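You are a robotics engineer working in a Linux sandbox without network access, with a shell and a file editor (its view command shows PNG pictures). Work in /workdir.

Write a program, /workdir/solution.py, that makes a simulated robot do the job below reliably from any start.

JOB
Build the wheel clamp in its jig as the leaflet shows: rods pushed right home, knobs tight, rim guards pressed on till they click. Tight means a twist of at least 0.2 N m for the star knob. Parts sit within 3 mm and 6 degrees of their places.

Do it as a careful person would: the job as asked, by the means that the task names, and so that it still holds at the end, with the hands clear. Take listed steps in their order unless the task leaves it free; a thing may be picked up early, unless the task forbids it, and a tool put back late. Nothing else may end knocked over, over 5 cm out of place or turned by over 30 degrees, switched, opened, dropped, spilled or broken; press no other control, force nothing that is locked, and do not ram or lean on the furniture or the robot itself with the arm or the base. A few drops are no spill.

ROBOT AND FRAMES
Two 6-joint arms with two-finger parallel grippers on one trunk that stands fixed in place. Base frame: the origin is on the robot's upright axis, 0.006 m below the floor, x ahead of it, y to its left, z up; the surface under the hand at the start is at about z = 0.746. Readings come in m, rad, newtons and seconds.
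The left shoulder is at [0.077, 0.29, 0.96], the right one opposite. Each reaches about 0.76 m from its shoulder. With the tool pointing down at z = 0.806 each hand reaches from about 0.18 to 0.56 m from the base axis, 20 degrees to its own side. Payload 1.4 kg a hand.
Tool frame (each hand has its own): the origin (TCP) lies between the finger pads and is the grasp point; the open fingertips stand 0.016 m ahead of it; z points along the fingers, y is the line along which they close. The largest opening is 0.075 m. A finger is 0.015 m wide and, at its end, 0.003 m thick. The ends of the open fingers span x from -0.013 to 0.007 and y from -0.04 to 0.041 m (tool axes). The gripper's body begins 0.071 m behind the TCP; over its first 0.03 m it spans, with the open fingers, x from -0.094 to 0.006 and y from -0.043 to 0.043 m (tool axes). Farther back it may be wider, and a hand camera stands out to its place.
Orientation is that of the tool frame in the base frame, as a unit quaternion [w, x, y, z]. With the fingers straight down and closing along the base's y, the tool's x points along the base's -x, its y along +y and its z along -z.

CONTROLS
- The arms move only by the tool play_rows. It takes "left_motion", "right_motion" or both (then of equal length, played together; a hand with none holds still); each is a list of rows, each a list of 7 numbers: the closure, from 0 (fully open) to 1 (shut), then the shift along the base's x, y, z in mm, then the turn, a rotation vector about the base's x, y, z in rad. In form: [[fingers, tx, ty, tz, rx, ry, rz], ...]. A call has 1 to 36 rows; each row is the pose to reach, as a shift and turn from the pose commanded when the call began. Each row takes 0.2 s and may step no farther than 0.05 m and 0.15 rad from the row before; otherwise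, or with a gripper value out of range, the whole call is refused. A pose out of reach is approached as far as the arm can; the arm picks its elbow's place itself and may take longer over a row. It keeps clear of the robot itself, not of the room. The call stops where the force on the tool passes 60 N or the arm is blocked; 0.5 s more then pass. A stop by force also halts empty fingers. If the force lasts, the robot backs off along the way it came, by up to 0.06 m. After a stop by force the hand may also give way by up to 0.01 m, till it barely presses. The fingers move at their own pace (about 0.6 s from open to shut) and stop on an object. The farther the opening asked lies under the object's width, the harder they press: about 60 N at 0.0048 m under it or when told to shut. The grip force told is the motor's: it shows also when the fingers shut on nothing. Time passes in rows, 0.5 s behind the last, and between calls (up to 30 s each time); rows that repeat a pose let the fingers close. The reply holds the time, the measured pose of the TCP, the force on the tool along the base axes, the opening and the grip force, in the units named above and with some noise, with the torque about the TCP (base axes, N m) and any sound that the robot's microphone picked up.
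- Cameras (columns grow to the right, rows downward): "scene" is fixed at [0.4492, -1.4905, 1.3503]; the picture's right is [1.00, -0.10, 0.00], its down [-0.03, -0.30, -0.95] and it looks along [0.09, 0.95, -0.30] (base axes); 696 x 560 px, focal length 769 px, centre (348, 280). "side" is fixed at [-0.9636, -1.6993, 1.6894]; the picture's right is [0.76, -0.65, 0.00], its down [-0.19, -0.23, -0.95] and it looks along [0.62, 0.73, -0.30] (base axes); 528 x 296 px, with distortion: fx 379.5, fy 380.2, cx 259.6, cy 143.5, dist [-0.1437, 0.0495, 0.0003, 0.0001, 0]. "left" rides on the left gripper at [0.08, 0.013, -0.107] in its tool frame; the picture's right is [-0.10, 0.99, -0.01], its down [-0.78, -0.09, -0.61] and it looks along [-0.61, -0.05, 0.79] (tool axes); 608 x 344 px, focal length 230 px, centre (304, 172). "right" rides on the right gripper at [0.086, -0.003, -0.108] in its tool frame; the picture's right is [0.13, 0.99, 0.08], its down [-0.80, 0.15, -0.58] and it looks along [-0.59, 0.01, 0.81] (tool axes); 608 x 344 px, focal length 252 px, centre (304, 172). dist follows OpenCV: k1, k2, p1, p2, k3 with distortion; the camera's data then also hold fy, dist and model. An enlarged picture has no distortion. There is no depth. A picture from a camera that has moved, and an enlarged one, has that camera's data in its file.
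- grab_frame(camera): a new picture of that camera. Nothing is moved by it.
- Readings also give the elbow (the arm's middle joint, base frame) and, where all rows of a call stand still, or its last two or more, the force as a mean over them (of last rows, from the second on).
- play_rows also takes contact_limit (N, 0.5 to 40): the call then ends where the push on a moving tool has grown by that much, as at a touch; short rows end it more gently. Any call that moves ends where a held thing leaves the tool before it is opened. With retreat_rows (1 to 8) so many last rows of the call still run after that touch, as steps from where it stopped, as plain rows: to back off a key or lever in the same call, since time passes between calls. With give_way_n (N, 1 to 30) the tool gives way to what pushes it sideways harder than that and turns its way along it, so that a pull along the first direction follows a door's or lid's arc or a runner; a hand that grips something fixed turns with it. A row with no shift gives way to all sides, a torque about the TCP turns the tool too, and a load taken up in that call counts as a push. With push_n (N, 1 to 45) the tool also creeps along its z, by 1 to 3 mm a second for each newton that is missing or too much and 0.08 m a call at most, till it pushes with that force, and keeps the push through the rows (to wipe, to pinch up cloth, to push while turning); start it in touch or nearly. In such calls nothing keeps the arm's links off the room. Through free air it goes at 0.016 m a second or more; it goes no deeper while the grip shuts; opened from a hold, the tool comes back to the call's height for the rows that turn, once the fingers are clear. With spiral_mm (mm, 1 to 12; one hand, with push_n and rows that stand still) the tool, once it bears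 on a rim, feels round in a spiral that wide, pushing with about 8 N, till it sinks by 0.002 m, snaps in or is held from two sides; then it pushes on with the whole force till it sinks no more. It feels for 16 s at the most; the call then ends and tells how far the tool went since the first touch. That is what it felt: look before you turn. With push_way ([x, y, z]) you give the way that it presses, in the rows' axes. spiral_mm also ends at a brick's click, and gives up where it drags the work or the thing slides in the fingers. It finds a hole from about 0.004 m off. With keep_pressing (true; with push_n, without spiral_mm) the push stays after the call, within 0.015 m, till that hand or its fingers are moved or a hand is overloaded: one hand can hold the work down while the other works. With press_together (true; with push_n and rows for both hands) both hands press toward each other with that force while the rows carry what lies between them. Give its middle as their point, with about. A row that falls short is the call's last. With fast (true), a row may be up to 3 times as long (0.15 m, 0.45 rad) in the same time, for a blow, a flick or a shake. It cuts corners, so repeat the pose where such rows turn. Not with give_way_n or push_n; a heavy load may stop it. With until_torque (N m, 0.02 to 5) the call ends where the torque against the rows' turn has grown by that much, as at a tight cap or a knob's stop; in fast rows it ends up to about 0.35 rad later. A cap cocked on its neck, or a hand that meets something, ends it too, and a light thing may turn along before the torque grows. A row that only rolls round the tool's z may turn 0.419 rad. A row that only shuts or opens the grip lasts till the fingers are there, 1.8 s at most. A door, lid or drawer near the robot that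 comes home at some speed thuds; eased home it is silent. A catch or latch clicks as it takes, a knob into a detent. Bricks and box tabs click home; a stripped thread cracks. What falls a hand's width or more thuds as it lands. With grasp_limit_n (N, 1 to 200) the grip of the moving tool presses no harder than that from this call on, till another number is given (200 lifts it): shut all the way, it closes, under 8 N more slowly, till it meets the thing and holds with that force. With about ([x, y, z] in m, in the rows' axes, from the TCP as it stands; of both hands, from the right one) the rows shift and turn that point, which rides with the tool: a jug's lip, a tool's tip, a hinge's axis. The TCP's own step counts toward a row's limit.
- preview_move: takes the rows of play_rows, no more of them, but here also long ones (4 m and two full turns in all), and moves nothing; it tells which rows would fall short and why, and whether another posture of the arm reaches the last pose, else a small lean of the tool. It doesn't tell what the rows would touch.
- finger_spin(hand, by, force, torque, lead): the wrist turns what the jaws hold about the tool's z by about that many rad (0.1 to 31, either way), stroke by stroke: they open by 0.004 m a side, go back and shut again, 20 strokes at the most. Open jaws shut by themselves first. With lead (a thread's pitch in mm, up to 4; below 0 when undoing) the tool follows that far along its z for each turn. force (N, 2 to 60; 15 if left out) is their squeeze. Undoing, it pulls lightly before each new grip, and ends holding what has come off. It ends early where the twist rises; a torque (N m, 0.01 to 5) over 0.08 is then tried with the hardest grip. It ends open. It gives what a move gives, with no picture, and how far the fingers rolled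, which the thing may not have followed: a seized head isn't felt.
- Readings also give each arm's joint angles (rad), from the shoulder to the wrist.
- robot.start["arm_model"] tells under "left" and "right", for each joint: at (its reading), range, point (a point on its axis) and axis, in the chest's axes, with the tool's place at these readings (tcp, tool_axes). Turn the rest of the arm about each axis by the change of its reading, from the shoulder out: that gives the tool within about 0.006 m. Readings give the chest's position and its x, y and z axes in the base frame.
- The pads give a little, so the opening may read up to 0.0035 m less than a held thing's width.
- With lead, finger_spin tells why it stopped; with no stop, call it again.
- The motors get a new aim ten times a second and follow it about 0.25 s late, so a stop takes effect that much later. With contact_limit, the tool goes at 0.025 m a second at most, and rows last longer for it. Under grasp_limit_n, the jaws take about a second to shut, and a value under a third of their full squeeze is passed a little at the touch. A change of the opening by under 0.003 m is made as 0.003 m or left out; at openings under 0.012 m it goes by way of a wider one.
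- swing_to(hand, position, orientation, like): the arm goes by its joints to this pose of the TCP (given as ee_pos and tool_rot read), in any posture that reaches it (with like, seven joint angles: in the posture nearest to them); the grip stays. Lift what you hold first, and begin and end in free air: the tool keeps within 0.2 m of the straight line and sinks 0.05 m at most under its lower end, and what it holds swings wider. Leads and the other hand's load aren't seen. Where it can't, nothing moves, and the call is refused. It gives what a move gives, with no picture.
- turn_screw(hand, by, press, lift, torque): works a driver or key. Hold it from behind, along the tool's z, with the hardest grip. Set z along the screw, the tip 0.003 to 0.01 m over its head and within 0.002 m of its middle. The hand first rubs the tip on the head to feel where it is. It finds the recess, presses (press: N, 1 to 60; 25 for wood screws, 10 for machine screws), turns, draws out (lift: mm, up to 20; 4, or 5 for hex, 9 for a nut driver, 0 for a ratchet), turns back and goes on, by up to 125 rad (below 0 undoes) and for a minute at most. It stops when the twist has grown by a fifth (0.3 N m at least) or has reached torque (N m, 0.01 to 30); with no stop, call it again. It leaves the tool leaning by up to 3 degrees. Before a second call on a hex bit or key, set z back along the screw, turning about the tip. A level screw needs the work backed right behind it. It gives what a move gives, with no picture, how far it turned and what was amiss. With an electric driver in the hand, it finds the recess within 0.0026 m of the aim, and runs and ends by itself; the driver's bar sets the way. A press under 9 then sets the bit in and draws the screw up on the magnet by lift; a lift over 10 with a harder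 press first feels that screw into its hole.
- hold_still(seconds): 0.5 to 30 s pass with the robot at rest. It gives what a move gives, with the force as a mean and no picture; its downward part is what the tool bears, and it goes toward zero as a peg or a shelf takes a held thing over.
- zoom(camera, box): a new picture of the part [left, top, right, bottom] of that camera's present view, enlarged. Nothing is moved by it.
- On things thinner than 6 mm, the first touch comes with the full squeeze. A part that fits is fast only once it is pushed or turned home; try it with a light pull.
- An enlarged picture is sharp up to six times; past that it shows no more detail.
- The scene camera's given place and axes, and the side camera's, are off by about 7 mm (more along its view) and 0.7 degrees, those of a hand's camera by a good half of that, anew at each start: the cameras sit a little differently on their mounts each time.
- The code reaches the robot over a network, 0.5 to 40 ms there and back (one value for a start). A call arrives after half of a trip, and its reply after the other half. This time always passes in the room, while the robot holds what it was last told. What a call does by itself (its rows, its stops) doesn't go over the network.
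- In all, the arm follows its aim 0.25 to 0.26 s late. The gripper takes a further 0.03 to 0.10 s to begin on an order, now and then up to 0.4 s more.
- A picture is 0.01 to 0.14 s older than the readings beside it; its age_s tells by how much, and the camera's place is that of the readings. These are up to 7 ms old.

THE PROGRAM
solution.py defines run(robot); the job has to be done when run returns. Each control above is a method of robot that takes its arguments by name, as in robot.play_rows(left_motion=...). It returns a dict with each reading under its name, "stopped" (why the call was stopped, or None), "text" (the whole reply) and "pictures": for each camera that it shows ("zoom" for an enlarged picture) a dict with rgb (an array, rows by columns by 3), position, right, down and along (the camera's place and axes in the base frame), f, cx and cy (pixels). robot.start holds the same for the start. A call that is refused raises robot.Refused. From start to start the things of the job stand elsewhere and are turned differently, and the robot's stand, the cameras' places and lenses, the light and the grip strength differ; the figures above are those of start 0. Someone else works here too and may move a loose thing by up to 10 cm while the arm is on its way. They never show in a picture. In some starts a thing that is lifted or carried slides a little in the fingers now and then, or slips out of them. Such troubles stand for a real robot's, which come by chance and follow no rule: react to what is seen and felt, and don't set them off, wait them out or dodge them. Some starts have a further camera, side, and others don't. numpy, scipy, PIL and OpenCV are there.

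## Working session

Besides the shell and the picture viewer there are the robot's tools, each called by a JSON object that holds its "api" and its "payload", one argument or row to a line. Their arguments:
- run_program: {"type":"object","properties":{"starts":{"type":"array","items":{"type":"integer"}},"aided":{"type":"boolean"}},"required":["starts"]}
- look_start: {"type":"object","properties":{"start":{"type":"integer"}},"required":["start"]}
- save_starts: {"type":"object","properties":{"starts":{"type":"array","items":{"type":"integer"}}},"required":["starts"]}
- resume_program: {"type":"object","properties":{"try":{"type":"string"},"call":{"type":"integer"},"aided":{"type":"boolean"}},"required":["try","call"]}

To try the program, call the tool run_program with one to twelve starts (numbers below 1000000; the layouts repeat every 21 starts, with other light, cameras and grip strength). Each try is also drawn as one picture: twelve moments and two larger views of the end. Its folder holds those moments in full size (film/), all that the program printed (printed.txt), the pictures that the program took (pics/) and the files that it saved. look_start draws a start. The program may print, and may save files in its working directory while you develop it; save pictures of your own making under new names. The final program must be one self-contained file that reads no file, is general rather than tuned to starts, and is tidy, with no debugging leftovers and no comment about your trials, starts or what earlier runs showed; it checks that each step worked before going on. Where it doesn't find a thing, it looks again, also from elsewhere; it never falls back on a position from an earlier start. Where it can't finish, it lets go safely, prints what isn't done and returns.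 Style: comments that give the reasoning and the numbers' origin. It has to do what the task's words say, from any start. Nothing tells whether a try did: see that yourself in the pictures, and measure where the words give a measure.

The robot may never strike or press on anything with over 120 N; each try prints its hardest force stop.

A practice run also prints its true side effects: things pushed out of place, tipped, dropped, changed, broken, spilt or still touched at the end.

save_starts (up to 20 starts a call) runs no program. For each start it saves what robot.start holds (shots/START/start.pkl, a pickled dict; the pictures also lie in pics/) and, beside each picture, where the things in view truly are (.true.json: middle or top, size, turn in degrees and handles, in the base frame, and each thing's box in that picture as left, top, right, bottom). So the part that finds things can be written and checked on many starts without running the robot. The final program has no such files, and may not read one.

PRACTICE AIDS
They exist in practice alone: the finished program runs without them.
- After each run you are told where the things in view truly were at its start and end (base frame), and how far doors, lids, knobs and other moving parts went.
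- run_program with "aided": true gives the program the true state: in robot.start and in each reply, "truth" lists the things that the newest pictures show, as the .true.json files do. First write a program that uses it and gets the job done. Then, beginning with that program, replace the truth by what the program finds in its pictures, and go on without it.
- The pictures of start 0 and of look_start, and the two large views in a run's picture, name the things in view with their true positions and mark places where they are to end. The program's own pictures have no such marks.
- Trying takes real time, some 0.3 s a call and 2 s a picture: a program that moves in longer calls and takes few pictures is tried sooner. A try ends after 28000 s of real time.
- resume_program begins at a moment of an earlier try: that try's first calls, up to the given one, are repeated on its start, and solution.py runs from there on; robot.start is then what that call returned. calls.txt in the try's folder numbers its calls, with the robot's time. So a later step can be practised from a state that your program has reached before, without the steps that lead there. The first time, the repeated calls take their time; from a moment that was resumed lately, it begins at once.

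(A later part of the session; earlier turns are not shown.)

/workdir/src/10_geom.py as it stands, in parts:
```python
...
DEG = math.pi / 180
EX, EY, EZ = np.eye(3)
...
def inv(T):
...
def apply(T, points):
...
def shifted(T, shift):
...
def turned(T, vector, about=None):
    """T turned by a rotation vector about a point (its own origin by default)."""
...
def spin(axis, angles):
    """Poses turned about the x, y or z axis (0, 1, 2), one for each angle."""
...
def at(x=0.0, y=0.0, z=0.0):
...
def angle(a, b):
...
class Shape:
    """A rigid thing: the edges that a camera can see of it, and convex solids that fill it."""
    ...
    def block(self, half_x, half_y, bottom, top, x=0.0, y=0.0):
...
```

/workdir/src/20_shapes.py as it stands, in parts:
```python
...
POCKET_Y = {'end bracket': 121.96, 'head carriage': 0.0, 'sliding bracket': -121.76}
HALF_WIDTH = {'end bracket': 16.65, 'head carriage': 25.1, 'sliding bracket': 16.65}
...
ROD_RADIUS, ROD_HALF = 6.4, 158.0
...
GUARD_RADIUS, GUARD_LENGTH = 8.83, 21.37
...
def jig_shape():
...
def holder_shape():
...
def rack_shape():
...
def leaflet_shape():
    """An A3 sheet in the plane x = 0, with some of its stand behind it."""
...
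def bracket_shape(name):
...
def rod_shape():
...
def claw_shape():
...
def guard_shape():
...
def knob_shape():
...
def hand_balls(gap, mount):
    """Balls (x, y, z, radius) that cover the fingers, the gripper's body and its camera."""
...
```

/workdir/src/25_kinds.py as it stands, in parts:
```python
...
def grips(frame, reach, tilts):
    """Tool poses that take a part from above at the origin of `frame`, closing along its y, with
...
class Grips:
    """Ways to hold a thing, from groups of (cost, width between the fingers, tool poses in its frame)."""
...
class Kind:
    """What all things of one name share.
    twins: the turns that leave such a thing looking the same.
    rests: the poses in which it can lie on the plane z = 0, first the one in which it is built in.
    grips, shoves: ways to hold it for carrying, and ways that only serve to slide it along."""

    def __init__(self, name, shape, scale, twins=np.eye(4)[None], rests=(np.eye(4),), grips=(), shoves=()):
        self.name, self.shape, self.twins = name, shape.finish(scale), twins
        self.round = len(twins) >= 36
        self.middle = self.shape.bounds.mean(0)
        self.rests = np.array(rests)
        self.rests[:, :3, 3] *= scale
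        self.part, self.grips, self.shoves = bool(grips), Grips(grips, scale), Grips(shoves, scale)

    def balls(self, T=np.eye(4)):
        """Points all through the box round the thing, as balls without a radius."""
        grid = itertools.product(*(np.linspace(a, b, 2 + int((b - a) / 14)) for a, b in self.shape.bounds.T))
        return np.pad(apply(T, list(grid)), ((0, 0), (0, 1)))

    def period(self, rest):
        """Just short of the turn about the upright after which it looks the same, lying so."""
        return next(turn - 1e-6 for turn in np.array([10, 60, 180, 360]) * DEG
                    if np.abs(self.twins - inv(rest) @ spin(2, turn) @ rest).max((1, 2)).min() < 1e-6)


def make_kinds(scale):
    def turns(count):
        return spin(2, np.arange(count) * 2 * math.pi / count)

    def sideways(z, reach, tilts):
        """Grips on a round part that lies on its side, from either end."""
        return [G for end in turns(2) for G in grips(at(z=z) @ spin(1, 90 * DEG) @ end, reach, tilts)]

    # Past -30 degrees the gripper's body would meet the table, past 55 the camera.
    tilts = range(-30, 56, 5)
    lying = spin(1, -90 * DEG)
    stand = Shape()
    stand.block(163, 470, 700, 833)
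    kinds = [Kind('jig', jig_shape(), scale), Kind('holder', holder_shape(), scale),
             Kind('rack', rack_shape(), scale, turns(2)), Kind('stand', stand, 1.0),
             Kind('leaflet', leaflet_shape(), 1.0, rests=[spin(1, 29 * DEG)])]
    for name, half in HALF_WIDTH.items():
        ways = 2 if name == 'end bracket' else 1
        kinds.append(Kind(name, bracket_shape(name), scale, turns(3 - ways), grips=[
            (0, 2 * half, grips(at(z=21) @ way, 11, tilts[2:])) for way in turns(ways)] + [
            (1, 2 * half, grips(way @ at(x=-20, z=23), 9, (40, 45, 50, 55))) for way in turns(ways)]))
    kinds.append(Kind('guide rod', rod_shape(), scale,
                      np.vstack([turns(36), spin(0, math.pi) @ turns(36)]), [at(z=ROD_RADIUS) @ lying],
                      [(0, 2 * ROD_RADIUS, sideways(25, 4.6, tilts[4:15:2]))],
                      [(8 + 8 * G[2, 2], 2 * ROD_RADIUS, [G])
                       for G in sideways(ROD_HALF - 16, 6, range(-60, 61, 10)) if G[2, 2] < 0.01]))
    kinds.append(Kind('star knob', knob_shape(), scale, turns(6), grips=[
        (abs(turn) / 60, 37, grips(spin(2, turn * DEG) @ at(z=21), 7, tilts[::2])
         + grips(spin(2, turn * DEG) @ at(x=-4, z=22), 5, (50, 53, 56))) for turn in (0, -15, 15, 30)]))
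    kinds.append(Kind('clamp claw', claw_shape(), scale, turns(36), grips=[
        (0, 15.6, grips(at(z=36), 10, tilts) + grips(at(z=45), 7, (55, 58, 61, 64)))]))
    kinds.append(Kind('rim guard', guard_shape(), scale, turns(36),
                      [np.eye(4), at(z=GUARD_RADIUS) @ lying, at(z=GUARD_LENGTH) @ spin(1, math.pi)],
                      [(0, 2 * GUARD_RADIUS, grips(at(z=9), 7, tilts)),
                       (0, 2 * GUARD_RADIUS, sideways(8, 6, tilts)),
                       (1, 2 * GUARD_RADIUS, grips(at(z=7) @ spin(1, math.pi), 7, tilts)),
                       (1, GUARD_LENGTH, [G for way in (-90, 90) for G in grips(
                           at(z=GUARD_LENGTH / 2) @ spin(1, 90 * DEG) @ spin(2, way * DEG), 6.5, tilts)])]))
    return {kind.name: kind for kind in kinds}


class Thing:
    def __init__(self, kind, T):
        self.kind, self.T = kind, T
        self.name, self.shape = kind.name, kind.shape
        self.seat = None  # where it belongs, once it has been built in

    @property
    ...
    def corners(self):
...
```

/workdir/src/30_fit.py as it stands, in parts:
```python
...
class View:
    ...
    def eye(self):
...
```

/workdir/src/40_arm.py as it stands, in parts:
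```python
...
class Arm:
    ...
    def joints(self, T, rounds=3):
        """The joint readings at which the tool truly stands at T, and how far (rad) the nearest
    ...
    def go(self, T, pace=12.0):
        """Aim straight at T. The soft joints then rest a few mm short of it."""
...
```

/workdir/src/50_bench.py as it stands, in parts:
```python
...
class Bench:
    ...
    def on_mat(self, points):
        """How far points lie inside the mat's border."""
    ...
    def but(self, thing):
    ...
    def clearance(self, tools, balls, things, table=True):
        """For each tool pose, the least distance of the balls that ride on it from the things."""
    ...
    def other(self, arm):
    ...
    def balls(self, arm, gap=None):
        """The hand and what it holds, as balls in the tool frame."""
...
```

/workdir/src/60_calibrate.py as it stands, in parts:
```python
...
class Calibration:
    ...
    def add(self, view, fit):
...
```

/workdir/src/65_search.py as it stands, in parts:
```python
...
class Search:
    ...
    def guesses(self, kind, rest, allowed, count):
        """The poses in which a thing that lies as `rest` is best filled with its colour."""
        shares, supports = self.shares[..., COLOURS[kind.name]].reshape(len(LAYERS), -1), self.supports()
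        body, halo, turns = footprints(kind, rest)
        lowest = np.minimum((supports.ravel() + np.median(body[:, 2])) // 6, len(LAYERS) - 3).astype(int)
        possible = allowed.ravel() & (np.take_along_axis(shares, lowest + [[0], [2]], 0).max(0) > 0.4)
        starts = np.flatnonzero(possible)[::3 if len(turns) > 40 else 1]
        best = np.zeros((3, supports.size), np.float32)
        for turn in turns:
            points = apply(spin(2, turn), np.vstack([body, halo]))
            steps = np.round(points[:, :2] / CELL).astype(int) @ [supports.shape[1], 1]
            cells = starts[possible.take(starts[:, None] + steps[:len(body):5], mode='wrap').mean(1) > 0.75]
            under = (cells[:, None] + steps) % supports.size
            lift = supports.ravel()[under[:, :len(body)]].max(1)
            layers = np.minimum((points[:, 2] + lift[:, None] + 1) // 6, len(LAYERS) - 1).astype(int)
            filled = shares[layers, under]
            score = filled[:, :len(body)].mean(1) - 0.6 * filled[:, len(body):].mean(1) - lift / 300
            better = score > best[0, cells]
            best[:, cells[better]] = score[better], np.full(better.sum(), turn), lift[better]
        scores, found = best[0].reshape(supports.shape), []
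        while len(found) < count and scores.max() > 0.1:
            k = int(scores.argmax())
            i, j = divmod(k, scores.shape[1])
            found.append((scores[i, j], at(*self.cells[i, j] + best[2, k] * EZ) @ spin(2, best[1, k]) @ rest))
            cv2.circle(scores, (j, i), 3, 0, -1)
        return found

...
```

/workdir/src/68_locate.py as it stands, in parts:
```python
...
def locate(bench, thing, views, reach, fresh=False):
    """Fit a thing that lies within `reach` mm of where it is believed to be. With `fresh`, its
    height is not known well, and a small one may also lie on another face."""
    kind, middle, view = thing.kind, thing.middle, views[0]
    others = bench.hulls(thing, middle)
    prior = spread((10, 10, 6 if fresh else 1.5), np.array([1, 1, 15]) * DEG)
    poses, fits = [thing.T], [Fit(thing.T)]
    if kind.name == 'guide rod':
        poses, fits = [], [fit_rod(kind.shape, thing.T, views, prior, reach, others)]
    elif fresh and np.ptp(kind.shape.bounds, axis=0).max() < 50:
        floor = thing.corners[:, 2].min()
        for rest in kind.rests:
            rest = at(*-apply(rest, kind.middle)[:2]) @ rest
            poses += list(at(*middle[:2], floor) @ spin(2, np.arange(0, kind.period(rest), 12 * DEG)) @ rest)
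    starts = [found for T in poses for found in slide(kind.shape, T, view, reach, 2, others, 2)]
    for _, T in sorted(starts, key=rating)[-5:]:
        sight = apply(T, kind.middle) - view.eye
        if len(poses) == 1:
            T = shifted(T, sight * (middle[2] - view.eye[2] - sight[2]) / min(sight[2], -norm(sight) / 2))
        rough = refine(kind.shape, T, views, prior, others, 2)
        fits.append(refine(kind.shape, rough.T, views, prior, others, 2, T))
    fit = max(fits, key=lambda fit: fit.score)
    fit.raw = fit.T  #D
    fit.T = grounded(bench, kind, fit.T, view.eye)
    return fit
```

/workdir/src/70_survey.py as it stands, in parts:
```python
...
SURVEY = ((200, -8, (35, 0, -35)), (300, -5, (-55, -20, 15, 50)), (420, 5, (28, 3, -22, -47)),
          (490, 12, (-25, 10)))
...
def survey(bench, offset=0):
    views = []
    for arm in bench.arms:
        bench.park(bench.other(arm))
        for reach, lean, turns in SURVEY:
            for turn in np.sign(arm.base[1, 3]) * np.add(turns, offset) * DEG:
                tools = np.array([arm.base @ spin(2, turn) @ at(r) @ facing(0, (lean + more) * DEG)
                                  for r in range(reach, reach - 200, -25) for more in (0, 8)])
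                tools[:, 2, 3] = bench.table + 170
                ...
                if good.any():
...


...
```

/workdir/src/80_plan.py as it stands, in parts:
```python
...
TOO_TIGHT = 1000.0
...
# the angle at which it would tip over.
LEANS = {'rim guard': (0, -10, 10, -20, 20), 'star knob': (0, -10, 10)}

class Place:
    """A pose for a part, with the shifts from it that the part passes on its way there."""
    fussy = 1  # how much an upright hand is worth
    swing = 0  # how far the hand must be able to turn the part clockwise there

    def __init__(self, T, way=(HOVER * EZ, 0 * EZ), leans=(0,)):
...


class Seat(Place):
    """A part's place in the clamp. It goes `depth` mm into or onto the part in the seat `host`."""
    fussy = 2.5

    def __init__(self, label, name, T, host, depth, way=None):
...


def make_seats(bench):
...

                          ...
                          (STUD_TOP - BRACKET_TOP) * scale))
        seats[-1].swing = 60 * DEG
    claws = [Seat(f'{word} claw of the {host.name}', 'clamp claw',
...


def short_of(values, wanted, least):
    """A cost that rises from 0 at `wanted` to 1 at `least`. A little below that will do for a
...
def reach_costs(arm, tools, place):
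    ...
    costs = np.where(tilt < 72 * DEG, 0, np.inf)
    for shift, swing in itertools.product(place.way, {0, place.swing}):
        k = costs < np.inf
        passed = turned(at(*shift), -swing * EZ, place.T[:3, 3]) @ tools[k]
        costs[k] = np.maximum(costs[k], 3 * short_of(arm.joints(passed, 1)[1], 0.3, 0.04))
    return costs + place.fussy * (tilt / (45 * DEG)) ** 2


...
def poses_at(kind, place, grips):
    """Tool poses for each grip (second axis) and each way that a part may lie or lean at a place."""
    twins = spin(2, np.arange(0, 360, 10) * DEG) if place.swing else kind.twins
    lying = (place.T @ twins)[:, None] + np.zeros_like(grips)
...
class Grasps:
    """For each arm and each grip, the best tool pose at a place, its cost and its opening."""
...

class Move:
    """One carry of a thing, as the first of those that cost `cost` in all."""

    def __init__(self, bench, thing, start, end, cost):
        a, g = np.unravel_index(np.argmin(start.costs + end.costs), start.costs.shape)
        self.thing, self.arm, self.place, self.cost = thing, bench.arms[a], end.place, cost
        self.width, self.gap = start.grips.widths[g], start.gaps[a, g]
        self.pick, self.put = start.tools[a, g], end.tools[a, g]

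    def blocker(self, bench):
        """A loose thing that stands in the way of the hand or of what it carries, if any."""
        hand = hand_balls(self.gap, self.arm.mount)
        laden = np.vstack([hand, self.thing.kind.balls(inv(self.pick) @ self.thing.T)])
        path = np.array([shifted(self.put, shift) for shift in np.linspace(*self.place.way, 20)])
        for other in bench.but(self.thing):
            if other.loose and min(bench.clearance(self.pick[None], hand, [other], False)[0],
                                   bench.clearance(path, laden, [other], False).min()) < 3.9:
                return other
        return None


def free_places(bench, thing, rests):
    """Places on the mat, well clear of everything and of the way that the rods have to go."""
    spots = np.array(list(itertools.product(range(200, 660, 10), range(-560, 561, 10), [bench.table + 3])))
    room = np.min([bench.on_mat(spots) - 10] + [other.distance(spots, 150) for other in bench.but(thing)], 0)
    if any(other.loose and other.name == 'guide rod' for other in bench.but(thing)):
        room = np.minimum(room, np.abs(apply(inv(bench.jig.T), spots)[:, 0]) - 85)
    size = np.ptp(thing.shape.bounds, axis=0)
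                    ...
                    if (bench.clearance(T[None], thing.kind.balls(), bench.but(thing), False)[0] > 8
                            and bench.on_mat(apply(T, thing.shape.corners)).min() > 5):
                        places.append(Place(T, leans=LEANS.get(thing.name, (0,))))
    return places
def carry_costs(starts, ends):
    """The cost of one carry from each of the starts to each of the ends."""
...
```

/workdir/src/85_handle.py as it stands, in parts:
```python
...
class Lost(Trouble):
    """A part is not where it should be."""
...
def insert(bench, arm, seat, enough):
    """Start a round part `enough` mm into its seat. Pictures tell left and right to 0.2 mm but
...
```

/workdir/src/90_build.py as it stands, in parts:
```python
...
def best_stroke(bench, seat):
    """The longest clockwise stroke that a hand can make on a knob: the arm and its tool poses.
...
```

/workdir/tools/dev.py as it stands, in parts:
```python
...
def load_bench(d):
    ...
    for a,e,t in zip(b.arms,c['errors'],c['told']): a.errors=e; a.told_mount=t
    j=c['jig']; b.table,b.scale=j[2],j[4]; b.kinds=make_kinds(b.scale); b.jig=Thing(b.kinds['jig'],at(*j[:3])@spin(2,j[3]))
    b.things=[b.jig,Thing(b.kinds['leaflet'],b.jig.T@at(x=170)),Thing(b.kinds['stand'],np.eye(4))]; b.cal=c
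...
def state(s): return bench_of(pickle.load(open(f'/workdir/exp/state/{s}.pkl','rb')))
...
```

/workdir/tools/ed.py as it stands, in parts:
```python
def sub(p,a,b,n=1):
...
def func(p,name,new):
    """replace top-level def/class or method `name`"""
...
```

```bash
cd /workdir && cat exp/e11.py; sed -n '/^def calibrate/,$p' src/60_calibrate.py; grep -n "^def \|^class " src/60_calibrate.py; sed -n '/^def fit_rod/,$p' src/30_fit.py; grep -n -A4 "^def pose\|^def turned\|^def slide" src/10_geom.py src/30_fit.py
```

```text
@dev_run
def run(robot):
    b=Bench(robot); calibrate(b); P('calibrated'); take_stock(b); b.seats=make_seats(b); ckpt(b,'stock')
    for seat in b.seats[:3]:
        build_in(b,seat); seat.done=True; ckpt(b,seat.label)
def calibrate(bench):
    calibration = Calibration(bench)
    for arm in bench.arms:
        arm.opening = WIDEST_GAP
        bench.park(arm)
    for arm in bench.arms:
        tips = finger_edges(arm.gap).start
        finger_views = [arm.look(apply(arm.tool, tips), 12)]
        calibration.add(*first_sight(bench, arm))
        finger_views.append(arm.look(apply(arm.tool, tips), 12))
        calibration.fingers[arm] = fit_fingers(arm, finger_views)
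        calibration.solve()
        tools, q = bench.viewpoints(arm, bench.jig.middle, (230, 290, 350), range(15, 66, 10),
                                    range(-60, 61, 30))
        # Postures as unlike as can be tell the joints' errors apart.
        chosen = [int(np.argmin(np.abs(q[:, 4:]).sum(1)))]
        while len(chosen) < 2 * CALIBRATION_VIEWS:
            unlike = np.linalg.norm((q[:, None] - q[chosen]) * [2, 1, 1, 1, 1, 0.5], axis=2)
            chosen.append(int(np.argmax(unlike.min(1))))
        chosen[:CALIBRATION_VIEWS] = sorted(chosen[:CALIBRATION_VIEWS], key=lambda k: q[k, 5])
        for k in chosen:
            if len(calibration.sightings[arm]) > CALIBRATION_VIEWS or arm.joints(tools[k])[1] < 0:
                continue
            bench.travel(arm, tools[k])
            view = arm.look(bench.jig.corners, 10)
            fit = fit_jig(bench.jig.shape, bench.jig.T, view)
            if fit.score > JIG_SCORE:
                calibration.add(view, fit)
                calibration.solve()
        calibration.revise(arm)
        bench.park(arm)
        if len(calibration.sightings[arm]) < 5:
            raise Trouble(f'the {arm.side} camera could not measure the jig')
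    return calibration
13:def blobs(view, hue, width, least=12):
22:def fit_jig(shape, T, view):
39:def spot_jig(bench, view):
52:def fit_fingers(arm, views):
63:def whitener(covariance):
67:class Calibration:
135:def first_sight(bench, arm):
149:def calibrate(bench):
def fit_rod(shape, T, views, prior, reach, others=()):
    """As refine, for a rod that is up to `reach` mm off. The count is that of the ends seen."""
    believed = T
    for reach in (reach, 3):
        traces = [trace_rod(shape, T, view, reach, others) for view in views]
        findings = [finding for score, some in traces for finding in some if score > FOUND]
        rows = np.array([np.r_[way, np.cross(place * T[:3, 2], way), shift] / deviation
                         for place, way, shift, deviation in findings]).reshape(-1, 7)
        info = rows[:, :6].T @ rows[:, :6]
        T = nudged(T, np.linalg.solve(info + prior, rows[:, :6].T @ rows[:, 6] - prior @ twist_to(believed, T)))
        if VERBOSE: P([('%.2f' % score, ['%.0f:%.1f' % (f[0], f[2]) for f in some]) for score, some in traces])  #D
    return Fit(T, min(map(rating, traces)), sum(finding[0] == 0 for finding in findings), info)
src/10_geom.py:39:def pose(rotation=None, position=(0, 0, 0)):
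src/10_geom.py-40-    T = np.eye(4)
src/10_geom.py-41-    if rotation is not None:
src/10_geom.py-42-        T[:3, :3] = rotation
src/10_geom.py-43-    T[:3, 3] = position
--
src/10_geom.py:59:def turned(T, vector, about=None):
src/10_geom.py-60-    """T turned by a rotation vector about a point (its own origin by default)."""
src/10_geom.py-61-    about = T[:3, 3] if about is None else about
src/10_geom.py-62-    R = rot(vector)
src/10_geom.py-63-    return pose(R @ T[:3, :3], about + R @ (T[:3, 3] - about))
--
src/30_fit.py:204:def slide(shape, T, view, reach, level, others=(), peaks=1):
src/30_fit.py-205-    """Slide a pose across the line of sight, by up to `reach` mm, to where its edges match best.
src/30_fit.py-206-    Returns (score, pose) for the best few places."""
src/30_fit.py-207-    _, pixels, normals, _ = edge_samples(shape, T, view, others, most=200)
src/30_fit.py-208-    if len(pixels) < 6:
```

```bash
cd /workdir && python3 - <<'E'
import sys; sys.path.insert(0,'tools')
from ed import *
sub('25_','''    grips, shoves: ways to hold it for carrying, and ways that only serve to slide it along."""

    def __init__(self, name, shape, scale, twins=np.eye(4)[None], rests=(np.eye(4),), grips=(), shoves=()):''','''    grips: ways to hold it squarely. rough: makeshift ones, to fetch it from a far or tight spot."""

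    def __init__(self, name, shape, scale, twins=np.eye(4)[None], rests=(np.eye(4),), grips=(), rough=()):''')
sub('25_','''        self.rests[:, :3, 3] *= scale
        self.part, self.grips, self.shoves = bool(grips), Grips(grips, scale), Grips(shoves, scale)
''','''        self.part, self.grips, self.rough = bool(grips), Grips(grips, scale), Grips(rough, scale)
        if self.part:
            self.rests[:, 2, 3] = -(self.rests[:, 2, :3] @ self.shape.corners.T).min(1)
''')
func('25_','make_kinds','''
def turns(count):
    return spin(2, np.arange(count) * 2 * math.pi / count)


def round_grips(rest, z, reach, tilts, headings=(0, 180), back=0):
    """Grips on a round part that lies as `rest`, at z along its axis or `back` mm short of it."""
    return [G for turn in headings
            for G in grips(at(z=z) @ inv(rest) @ spin(2, turn * DEG) @ at(-back), reach, tilts)]


TILTS = range(-30, 56, 5)  # past -30 degrees the gripper's body would meet the table, past 55 the camera
UPRIGHT, LYING, UPSIDE_DOWN = spin(1, np.array([0, -90, 180]) * DEG)


def bracket_kind(name, scale):
    width, ways = 2 * HALF_WIDTH[name], turns(2 if name == 'end bracket' else 1)
    square = [(0, width, grips(way @ at(z=21), 11, TILTS[2:])) for way in ways]
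    square += [(1, width, grips(way @ at(-20, 0, 23), 9, TILTS[-4:])) for way in ways]
    # Fingers that shut askew turn the bracket till it lies square between them.
    rough = [(abs(skew) / 4 + abs(x) / 8, width + abs(skew) / 4,
              grips(way @ at(x, 0, 22) @ spin(2, skew * DEG), 10, (20, 40, 48, 55)))
             for way in ways for x in (20, 0, -20, -34) for skew in range(-30, 31, 10)]
    return Kind(name, bracket_shape(name), scale, turns(3 - len(ways)), grips=square, rough=rough)


def rod_kind(scale):
    return Kind('guide rod', rod_shape(), scale, np.vstack([turns(36), spin(0, math.pi) @ turns(36)]), [LYING],
                [(0, 2 * ROD_RADIUS, round_grips(LYING, 25, 4.6, TILTS[4:15:2]))],
                [(z / 15, 2 * ROD_RADIUS, round_grips(LYING, z, 4.6, TILTS[4::2])) for z in (0, 25, 50)])


def knob_kind(scale):
    # Fallen over, it lies on two lobes and its hub, on two lobes alone, or on its head.
    fallen = spin(1, -np.array([63, 90, 180]) * DEG) @ spin(2, 30 * DEG)
    headings = (0, -15, 15, 30)
    square = [(abs(turn) / 60, 37, round_grips(UPRIGHT, 21, 7, TILTS[::2], [turn])
               + round_grips(UPRIGHT, 22, 5, (50, 53, 56), [turn], 4)) for turn in headings]
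    square += [(4, 37, round_grips(rest, 20.5, 7, TILTS[1::2])) for rest in fallen[1:]]
    rough = [(back / 2, 37, round_grips(UPRIGHT, 22, 5, (53, 56, 59), headings, back)) for back in (8, 11, 14)]
    return Kind('star knob', knob_shape(), scale, turns(6), [UPRIGHT, *fallen], square, rough)


def claw_kind(scale):
    fallen = spin(1, -94.5 * DEG)  # on its collar and its shoulder
    square = [(0, 15.6, round_grips(UPRIGHT, 36, 10, TILTS, [0]) + round_grips(UPRIGHT, 45, 7, (55, 58, 61, 64), [0])),
              (4, 15.6, round_grips(fallen, 36, 6.5, TILTS[1::2]))]
    rough = [(abs(skew) / 8, 15.6 + abs(skew) / 4, round_grips(fallen, 36, 5, TILTS[2::4], (skew, skew + 180)))
             for skew in range(-30, 31, 15)]
    return Kind('clamp claw', claw_shape(), scale, turns(36), [UPRIGHT, fallen], square, rough)


def guard_kind(scale):
    width, middle = 2 * GUARD_RADIUS, GUARD_LENGTH / 2
    square = [(0, width, round_grips(UPRIGHT, 9, 7, TILTS, [0])), (0, width, round_grips(LYING, 8, 6, TILTS)),
              (1, width, round_grips(UPSIDE_DOWN, 7, 7, TILTS, [0])),
              (1, GUARD_LENGTH, round_grips(LYING, middle, 6.5, TILTS, (-90, 90)))]
    rough = [(back, width, round_grips(rest, z, 4, TILTS[2::4], [0], back))
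             for rest, z in ((UPRIGHT, 16), (UPSIDE_DOWN, 4)) for back in (0, 3)]
    rough += [(back + 2, width * abs(math.cos(skew * DEG)) + 18 * abs(math.sin(skew * DEG)),
               round_grips(LYING, middle, 4, TILTS[2::4], (skew, -skew), back))
              for skew in range(10, 180, 20) for back in (0, 3)]
    return Kind('rim guard', guard_shape(), scale, turns(36), [UPRIGHT, LYING, UPSIDE_DOWN], square, rough)


def make_kinds(scale):
    stand = Shape()
    stand.block(163, 470, 700, 833)
    kinds = [Kind('jig', jig_shape(), scale), Kind('holder', holder_shape(), scale),
             Kind('rack', rack_shape(), scale, turns(2)), Kind('stand', stand, 1.0),
             Kind('leaflet', leaflet_shape(), 1.0, rests=[spin(1, 29 * DEG)]),
             *(bracket_kind(name, scale) for name in POCKET_Y),
             rod_kind(scale), knob_kind(scale), claw_kind(scale), guard_kind(scale)]
    return {kind.name: kind for kind in kinds}
''')
sub('25_','''        self.seat = None  # where it belongs, once it has been built in
''','''        self.seat = None  # where it belongs, once it has been built in
''')
sub('70_','for reach, lean, turns in SURVEY:','for reach, lean, headings in SURVEY:'); sub('70_','np.add(turns, offset)','np.add(headings, offset)')
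sub('65_','body, halo, turns = footprints','body, halo, headings = footprints'); sub('65_','len(turns) > 40','len(headings) > 40'); sub('65_','for turn in turns:','for turn in headings:')
sub('68_','.max() < 50:','.max() < 75:')

# ---- plan
sub('80_',"    swing = 0  # how far the hand must be able to turn the part clockwise there\n","    twins = None  # the turns in which the part may lie there, if not just those that look alike\n")
sub('80_',"seats[-1].swing = 60 * DEG","seats[-1].twins = turns(36)")
sub('80_',"    fussy = 2.5\n","    fussy = 3\n")
sub('80_','''    for shift, swing in itertools.product(place.way, {0, place.swing}):
        k = costs < np.inf
        passed = turned(at(*shift), -swing * EZ, place.T[:3, 3]) @ tools[k]
        costs[k] = np.maximum(costs[k], 3 * short_of(arm.joints(passed, 1)[1], 0.3, 0.04))
    return costs + place.fussy * (tilt / (45 * DEG)) ** 2''','''    for shift in place.way:
        k = costs < np.inf
        costs[k] = np.maximum(costs[k], 3 * short_of(arm.joints(shifted(tools[k], shift), 1)[1], 0.3, 0.04))
    return costs + place.fussy * ((tilt / (50 * DEG)) ** 2 + (tilt / (56 * DEG)) ** 6)''')
sub('80_',"twins = spin(2, np.arange(0, 360, 10) * DEG) if place.swing else kind.twins","twins = kind.twins if place.twins is None else place.twins")
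sub('80_',"LEANS = {'rim guard': (0, -10, 10, -20, 20), 'star knob': (0, -10, 10)}","LEANS = {'rim guard': (0, -10, 10, -20, 20), 'star knob': (0, -8, 8)}")
func('80_','Move','''
class Move:
    """One carry of a thing, as the first of those that cost `cost` in all. With no end given, it
    is laid wherever that is easiest once it is in the hand."""

    def __init__(self, bench, thing, start, end=None, cost=None):
        costs = start.costs + (end.costs if end else 0)
        a, g = np.unravel_index(costs.argmin(), costs.shape)
        self.thing, self.arm, self.place = thing, bench.arms[a], end and end.place
        self.cost, self.gap = costs.min() if cost is None else cost, start.gaps[a, g]
        self.pick, self.put = start.tools[a, g], end and end.tools[a, g]

    def room(self, bench, other):
        """How far another thing stays from the hand and from what it carries."""
        hand = hand_balls(self.gap, self.arm.mount)
        room = bench.clearance(self.pick[None], hand, [other], False)[0]
        if self.place is None:
            return room
        laden = np.vstack([hand, self.thing.kind.balls(inv(self.pick) @ self.thing.T)])
        path = np.array([shifted(self.put, shift) for shift in np.linspace(*self.place.way, 20)])
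        return min(room, bench.clearance(path, laden, [other], False).min())

    def blocker(self, bench):
        return next((other for other in bench.but(self.thing) if other.loose and self.room(bench, other) < 3.9), None)
''')
sub('80_','''def free_places(bench, thing, rests):
    """Places on the mat, well clear of everything and of the way that the rods have to go."""''','''def free_places(bench, thing, rests, waiting=None):
    """Places on the mat, well clear of everything, of the way that the rods have to go, and of
    the move that is `waiting` for this thing to make room."""''')
sub('80_',"""    if any(other.loose and other.name == 'guide rod' for other in bench.but(thing)):
""","""    if any(seat.name == 'guide rod' and not seat.done for seat in bench.seats):
""")
sub('80_','''                            and bench.on_mat(apply(T, thing.shape.corners)).min() > 5):''','''                            and bench.on_mat(apply(T, thing.shape.corners)).min() > 5
                            and (not waiting or waiting.room(bench, Thing(thing.kind, T)) > 15)):''')
func('80_','plan','''
def plan(bench, things, seat=None, waiting=None):
    """The first move of the easiest way to get one of the things to the seat, or just aside."""
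    starts = {thing: Grasps(bench, thing, Place(thing.T)) for thing in things}
    goals = {thing: Grasps(bench, thing, seat) for thing in things} if seat else {}
    moves = [Move(bench, thing, starts[thing], goal, carry_costs([starts[thing]], [goal])[0, 0])
             for thing, goal in goals.items()]
    thing, kind = min(things, key=lambda thing: starts[thing].costs.min()), things[0].kind
    for rests, enough in ((kind.rests[:1], 9), (kind.rests, 25)):
        if min((move.cost for move in moves), default=np.inf) < enough or starts[thing].costs.min() >= TOO_TIGHT:
            break
        places = free_places(bench, thing, rests, waiting)
        if not places:
            continue
        puts = [Grasps(bench, thing, place) for place in places]
        picks = [Grasps(bench, thing, Place(place.T)) for place in places] if kind.name in LEANS else puts
        onward = np.array([pick.costs.min() for pick in picks])
        if seat:
            onward, between = carry_costs(picks, [goals[thing]])[:, 0], carry_costs(picks, puts)
            for _ in range(3):
                onward = np.minimum(onward, (between + onward).min(1))
        totals = carry_costs([starts[thing]], puts)[0] + onward
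        moves.append(Move(bench, thing, starts[thing], puts[totals.argmin()], totals.min()))
    if not any(move.cost < TOO_TIGHT for move in moves):
        moves = [Move(bench, thing, Grasps(bench, thing, Place(thing.T), kind.rough)) for thing in things]
    move = min(moves, key=lambda move: move.cost)
    if move.cost == np.inf:
        raise Lost(thing, 'lies where no grip serves')
    return move
''')
E
cat > tools/dry.py <<'E'
import sys; sys.path.insert(0,'/workdir/tools')
from dev import *
def desc(m): return '%s%.0f/%s'%(m.arm.side[0],angle(m.pick[:3,2],-EZ)/DEG,'%.0f'%(angle(m.put[:3,2],-EZ)/DEG) if m.place else 'ROUGH%.0f'%m.cost)
def do(b,m,waiting=None):
    if m.place is None:
        a=m.arm; a.load,a.hold,a.gap=m.thing,inv(m.pick)@m.thing.T,m.gap-14; m.place=easiest_place(b,a,waiting); a.load=None
    m.thing.T=m.place.T
for s in sys.argv[1:]:
    b=state(s); b.unseen=0; t0=time.time(); out=[]
    for seat in b.seats:
        o=seat.name[-4:].strip()+':'
        try:
            for it in range(8):
                m=plan(b,[t for t in b.things if t.loose and t.name==seat.name],seat); c=m.cost
                if it==0: o+='[%.0f]'%c
                bl=m.blocker(b)
                if bl: m2=plan(b,[bl],waiting=m); o+='(%s %s)'%(bl.name[-4:],desc(m2)); do(b,m2,m); continue
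                o+=desc(m)+' '; do(b,m)
                if m.place is seat: m.thing.seat=seat; seat.thing=m.thing; seat.done=True; break
            else: o+='LOOP '
            if seat.name=='star knob': a,t=best_stroke(b,seat); o+='{%s%d}'%(a.side[0],len(t))
        except Trouble as e: o+='FAIL '
        out.append(o)
    print(s,'%.0fs'%(time.time()-t0),''.join(out),flush=True)
E
```

```text
(no output)
```

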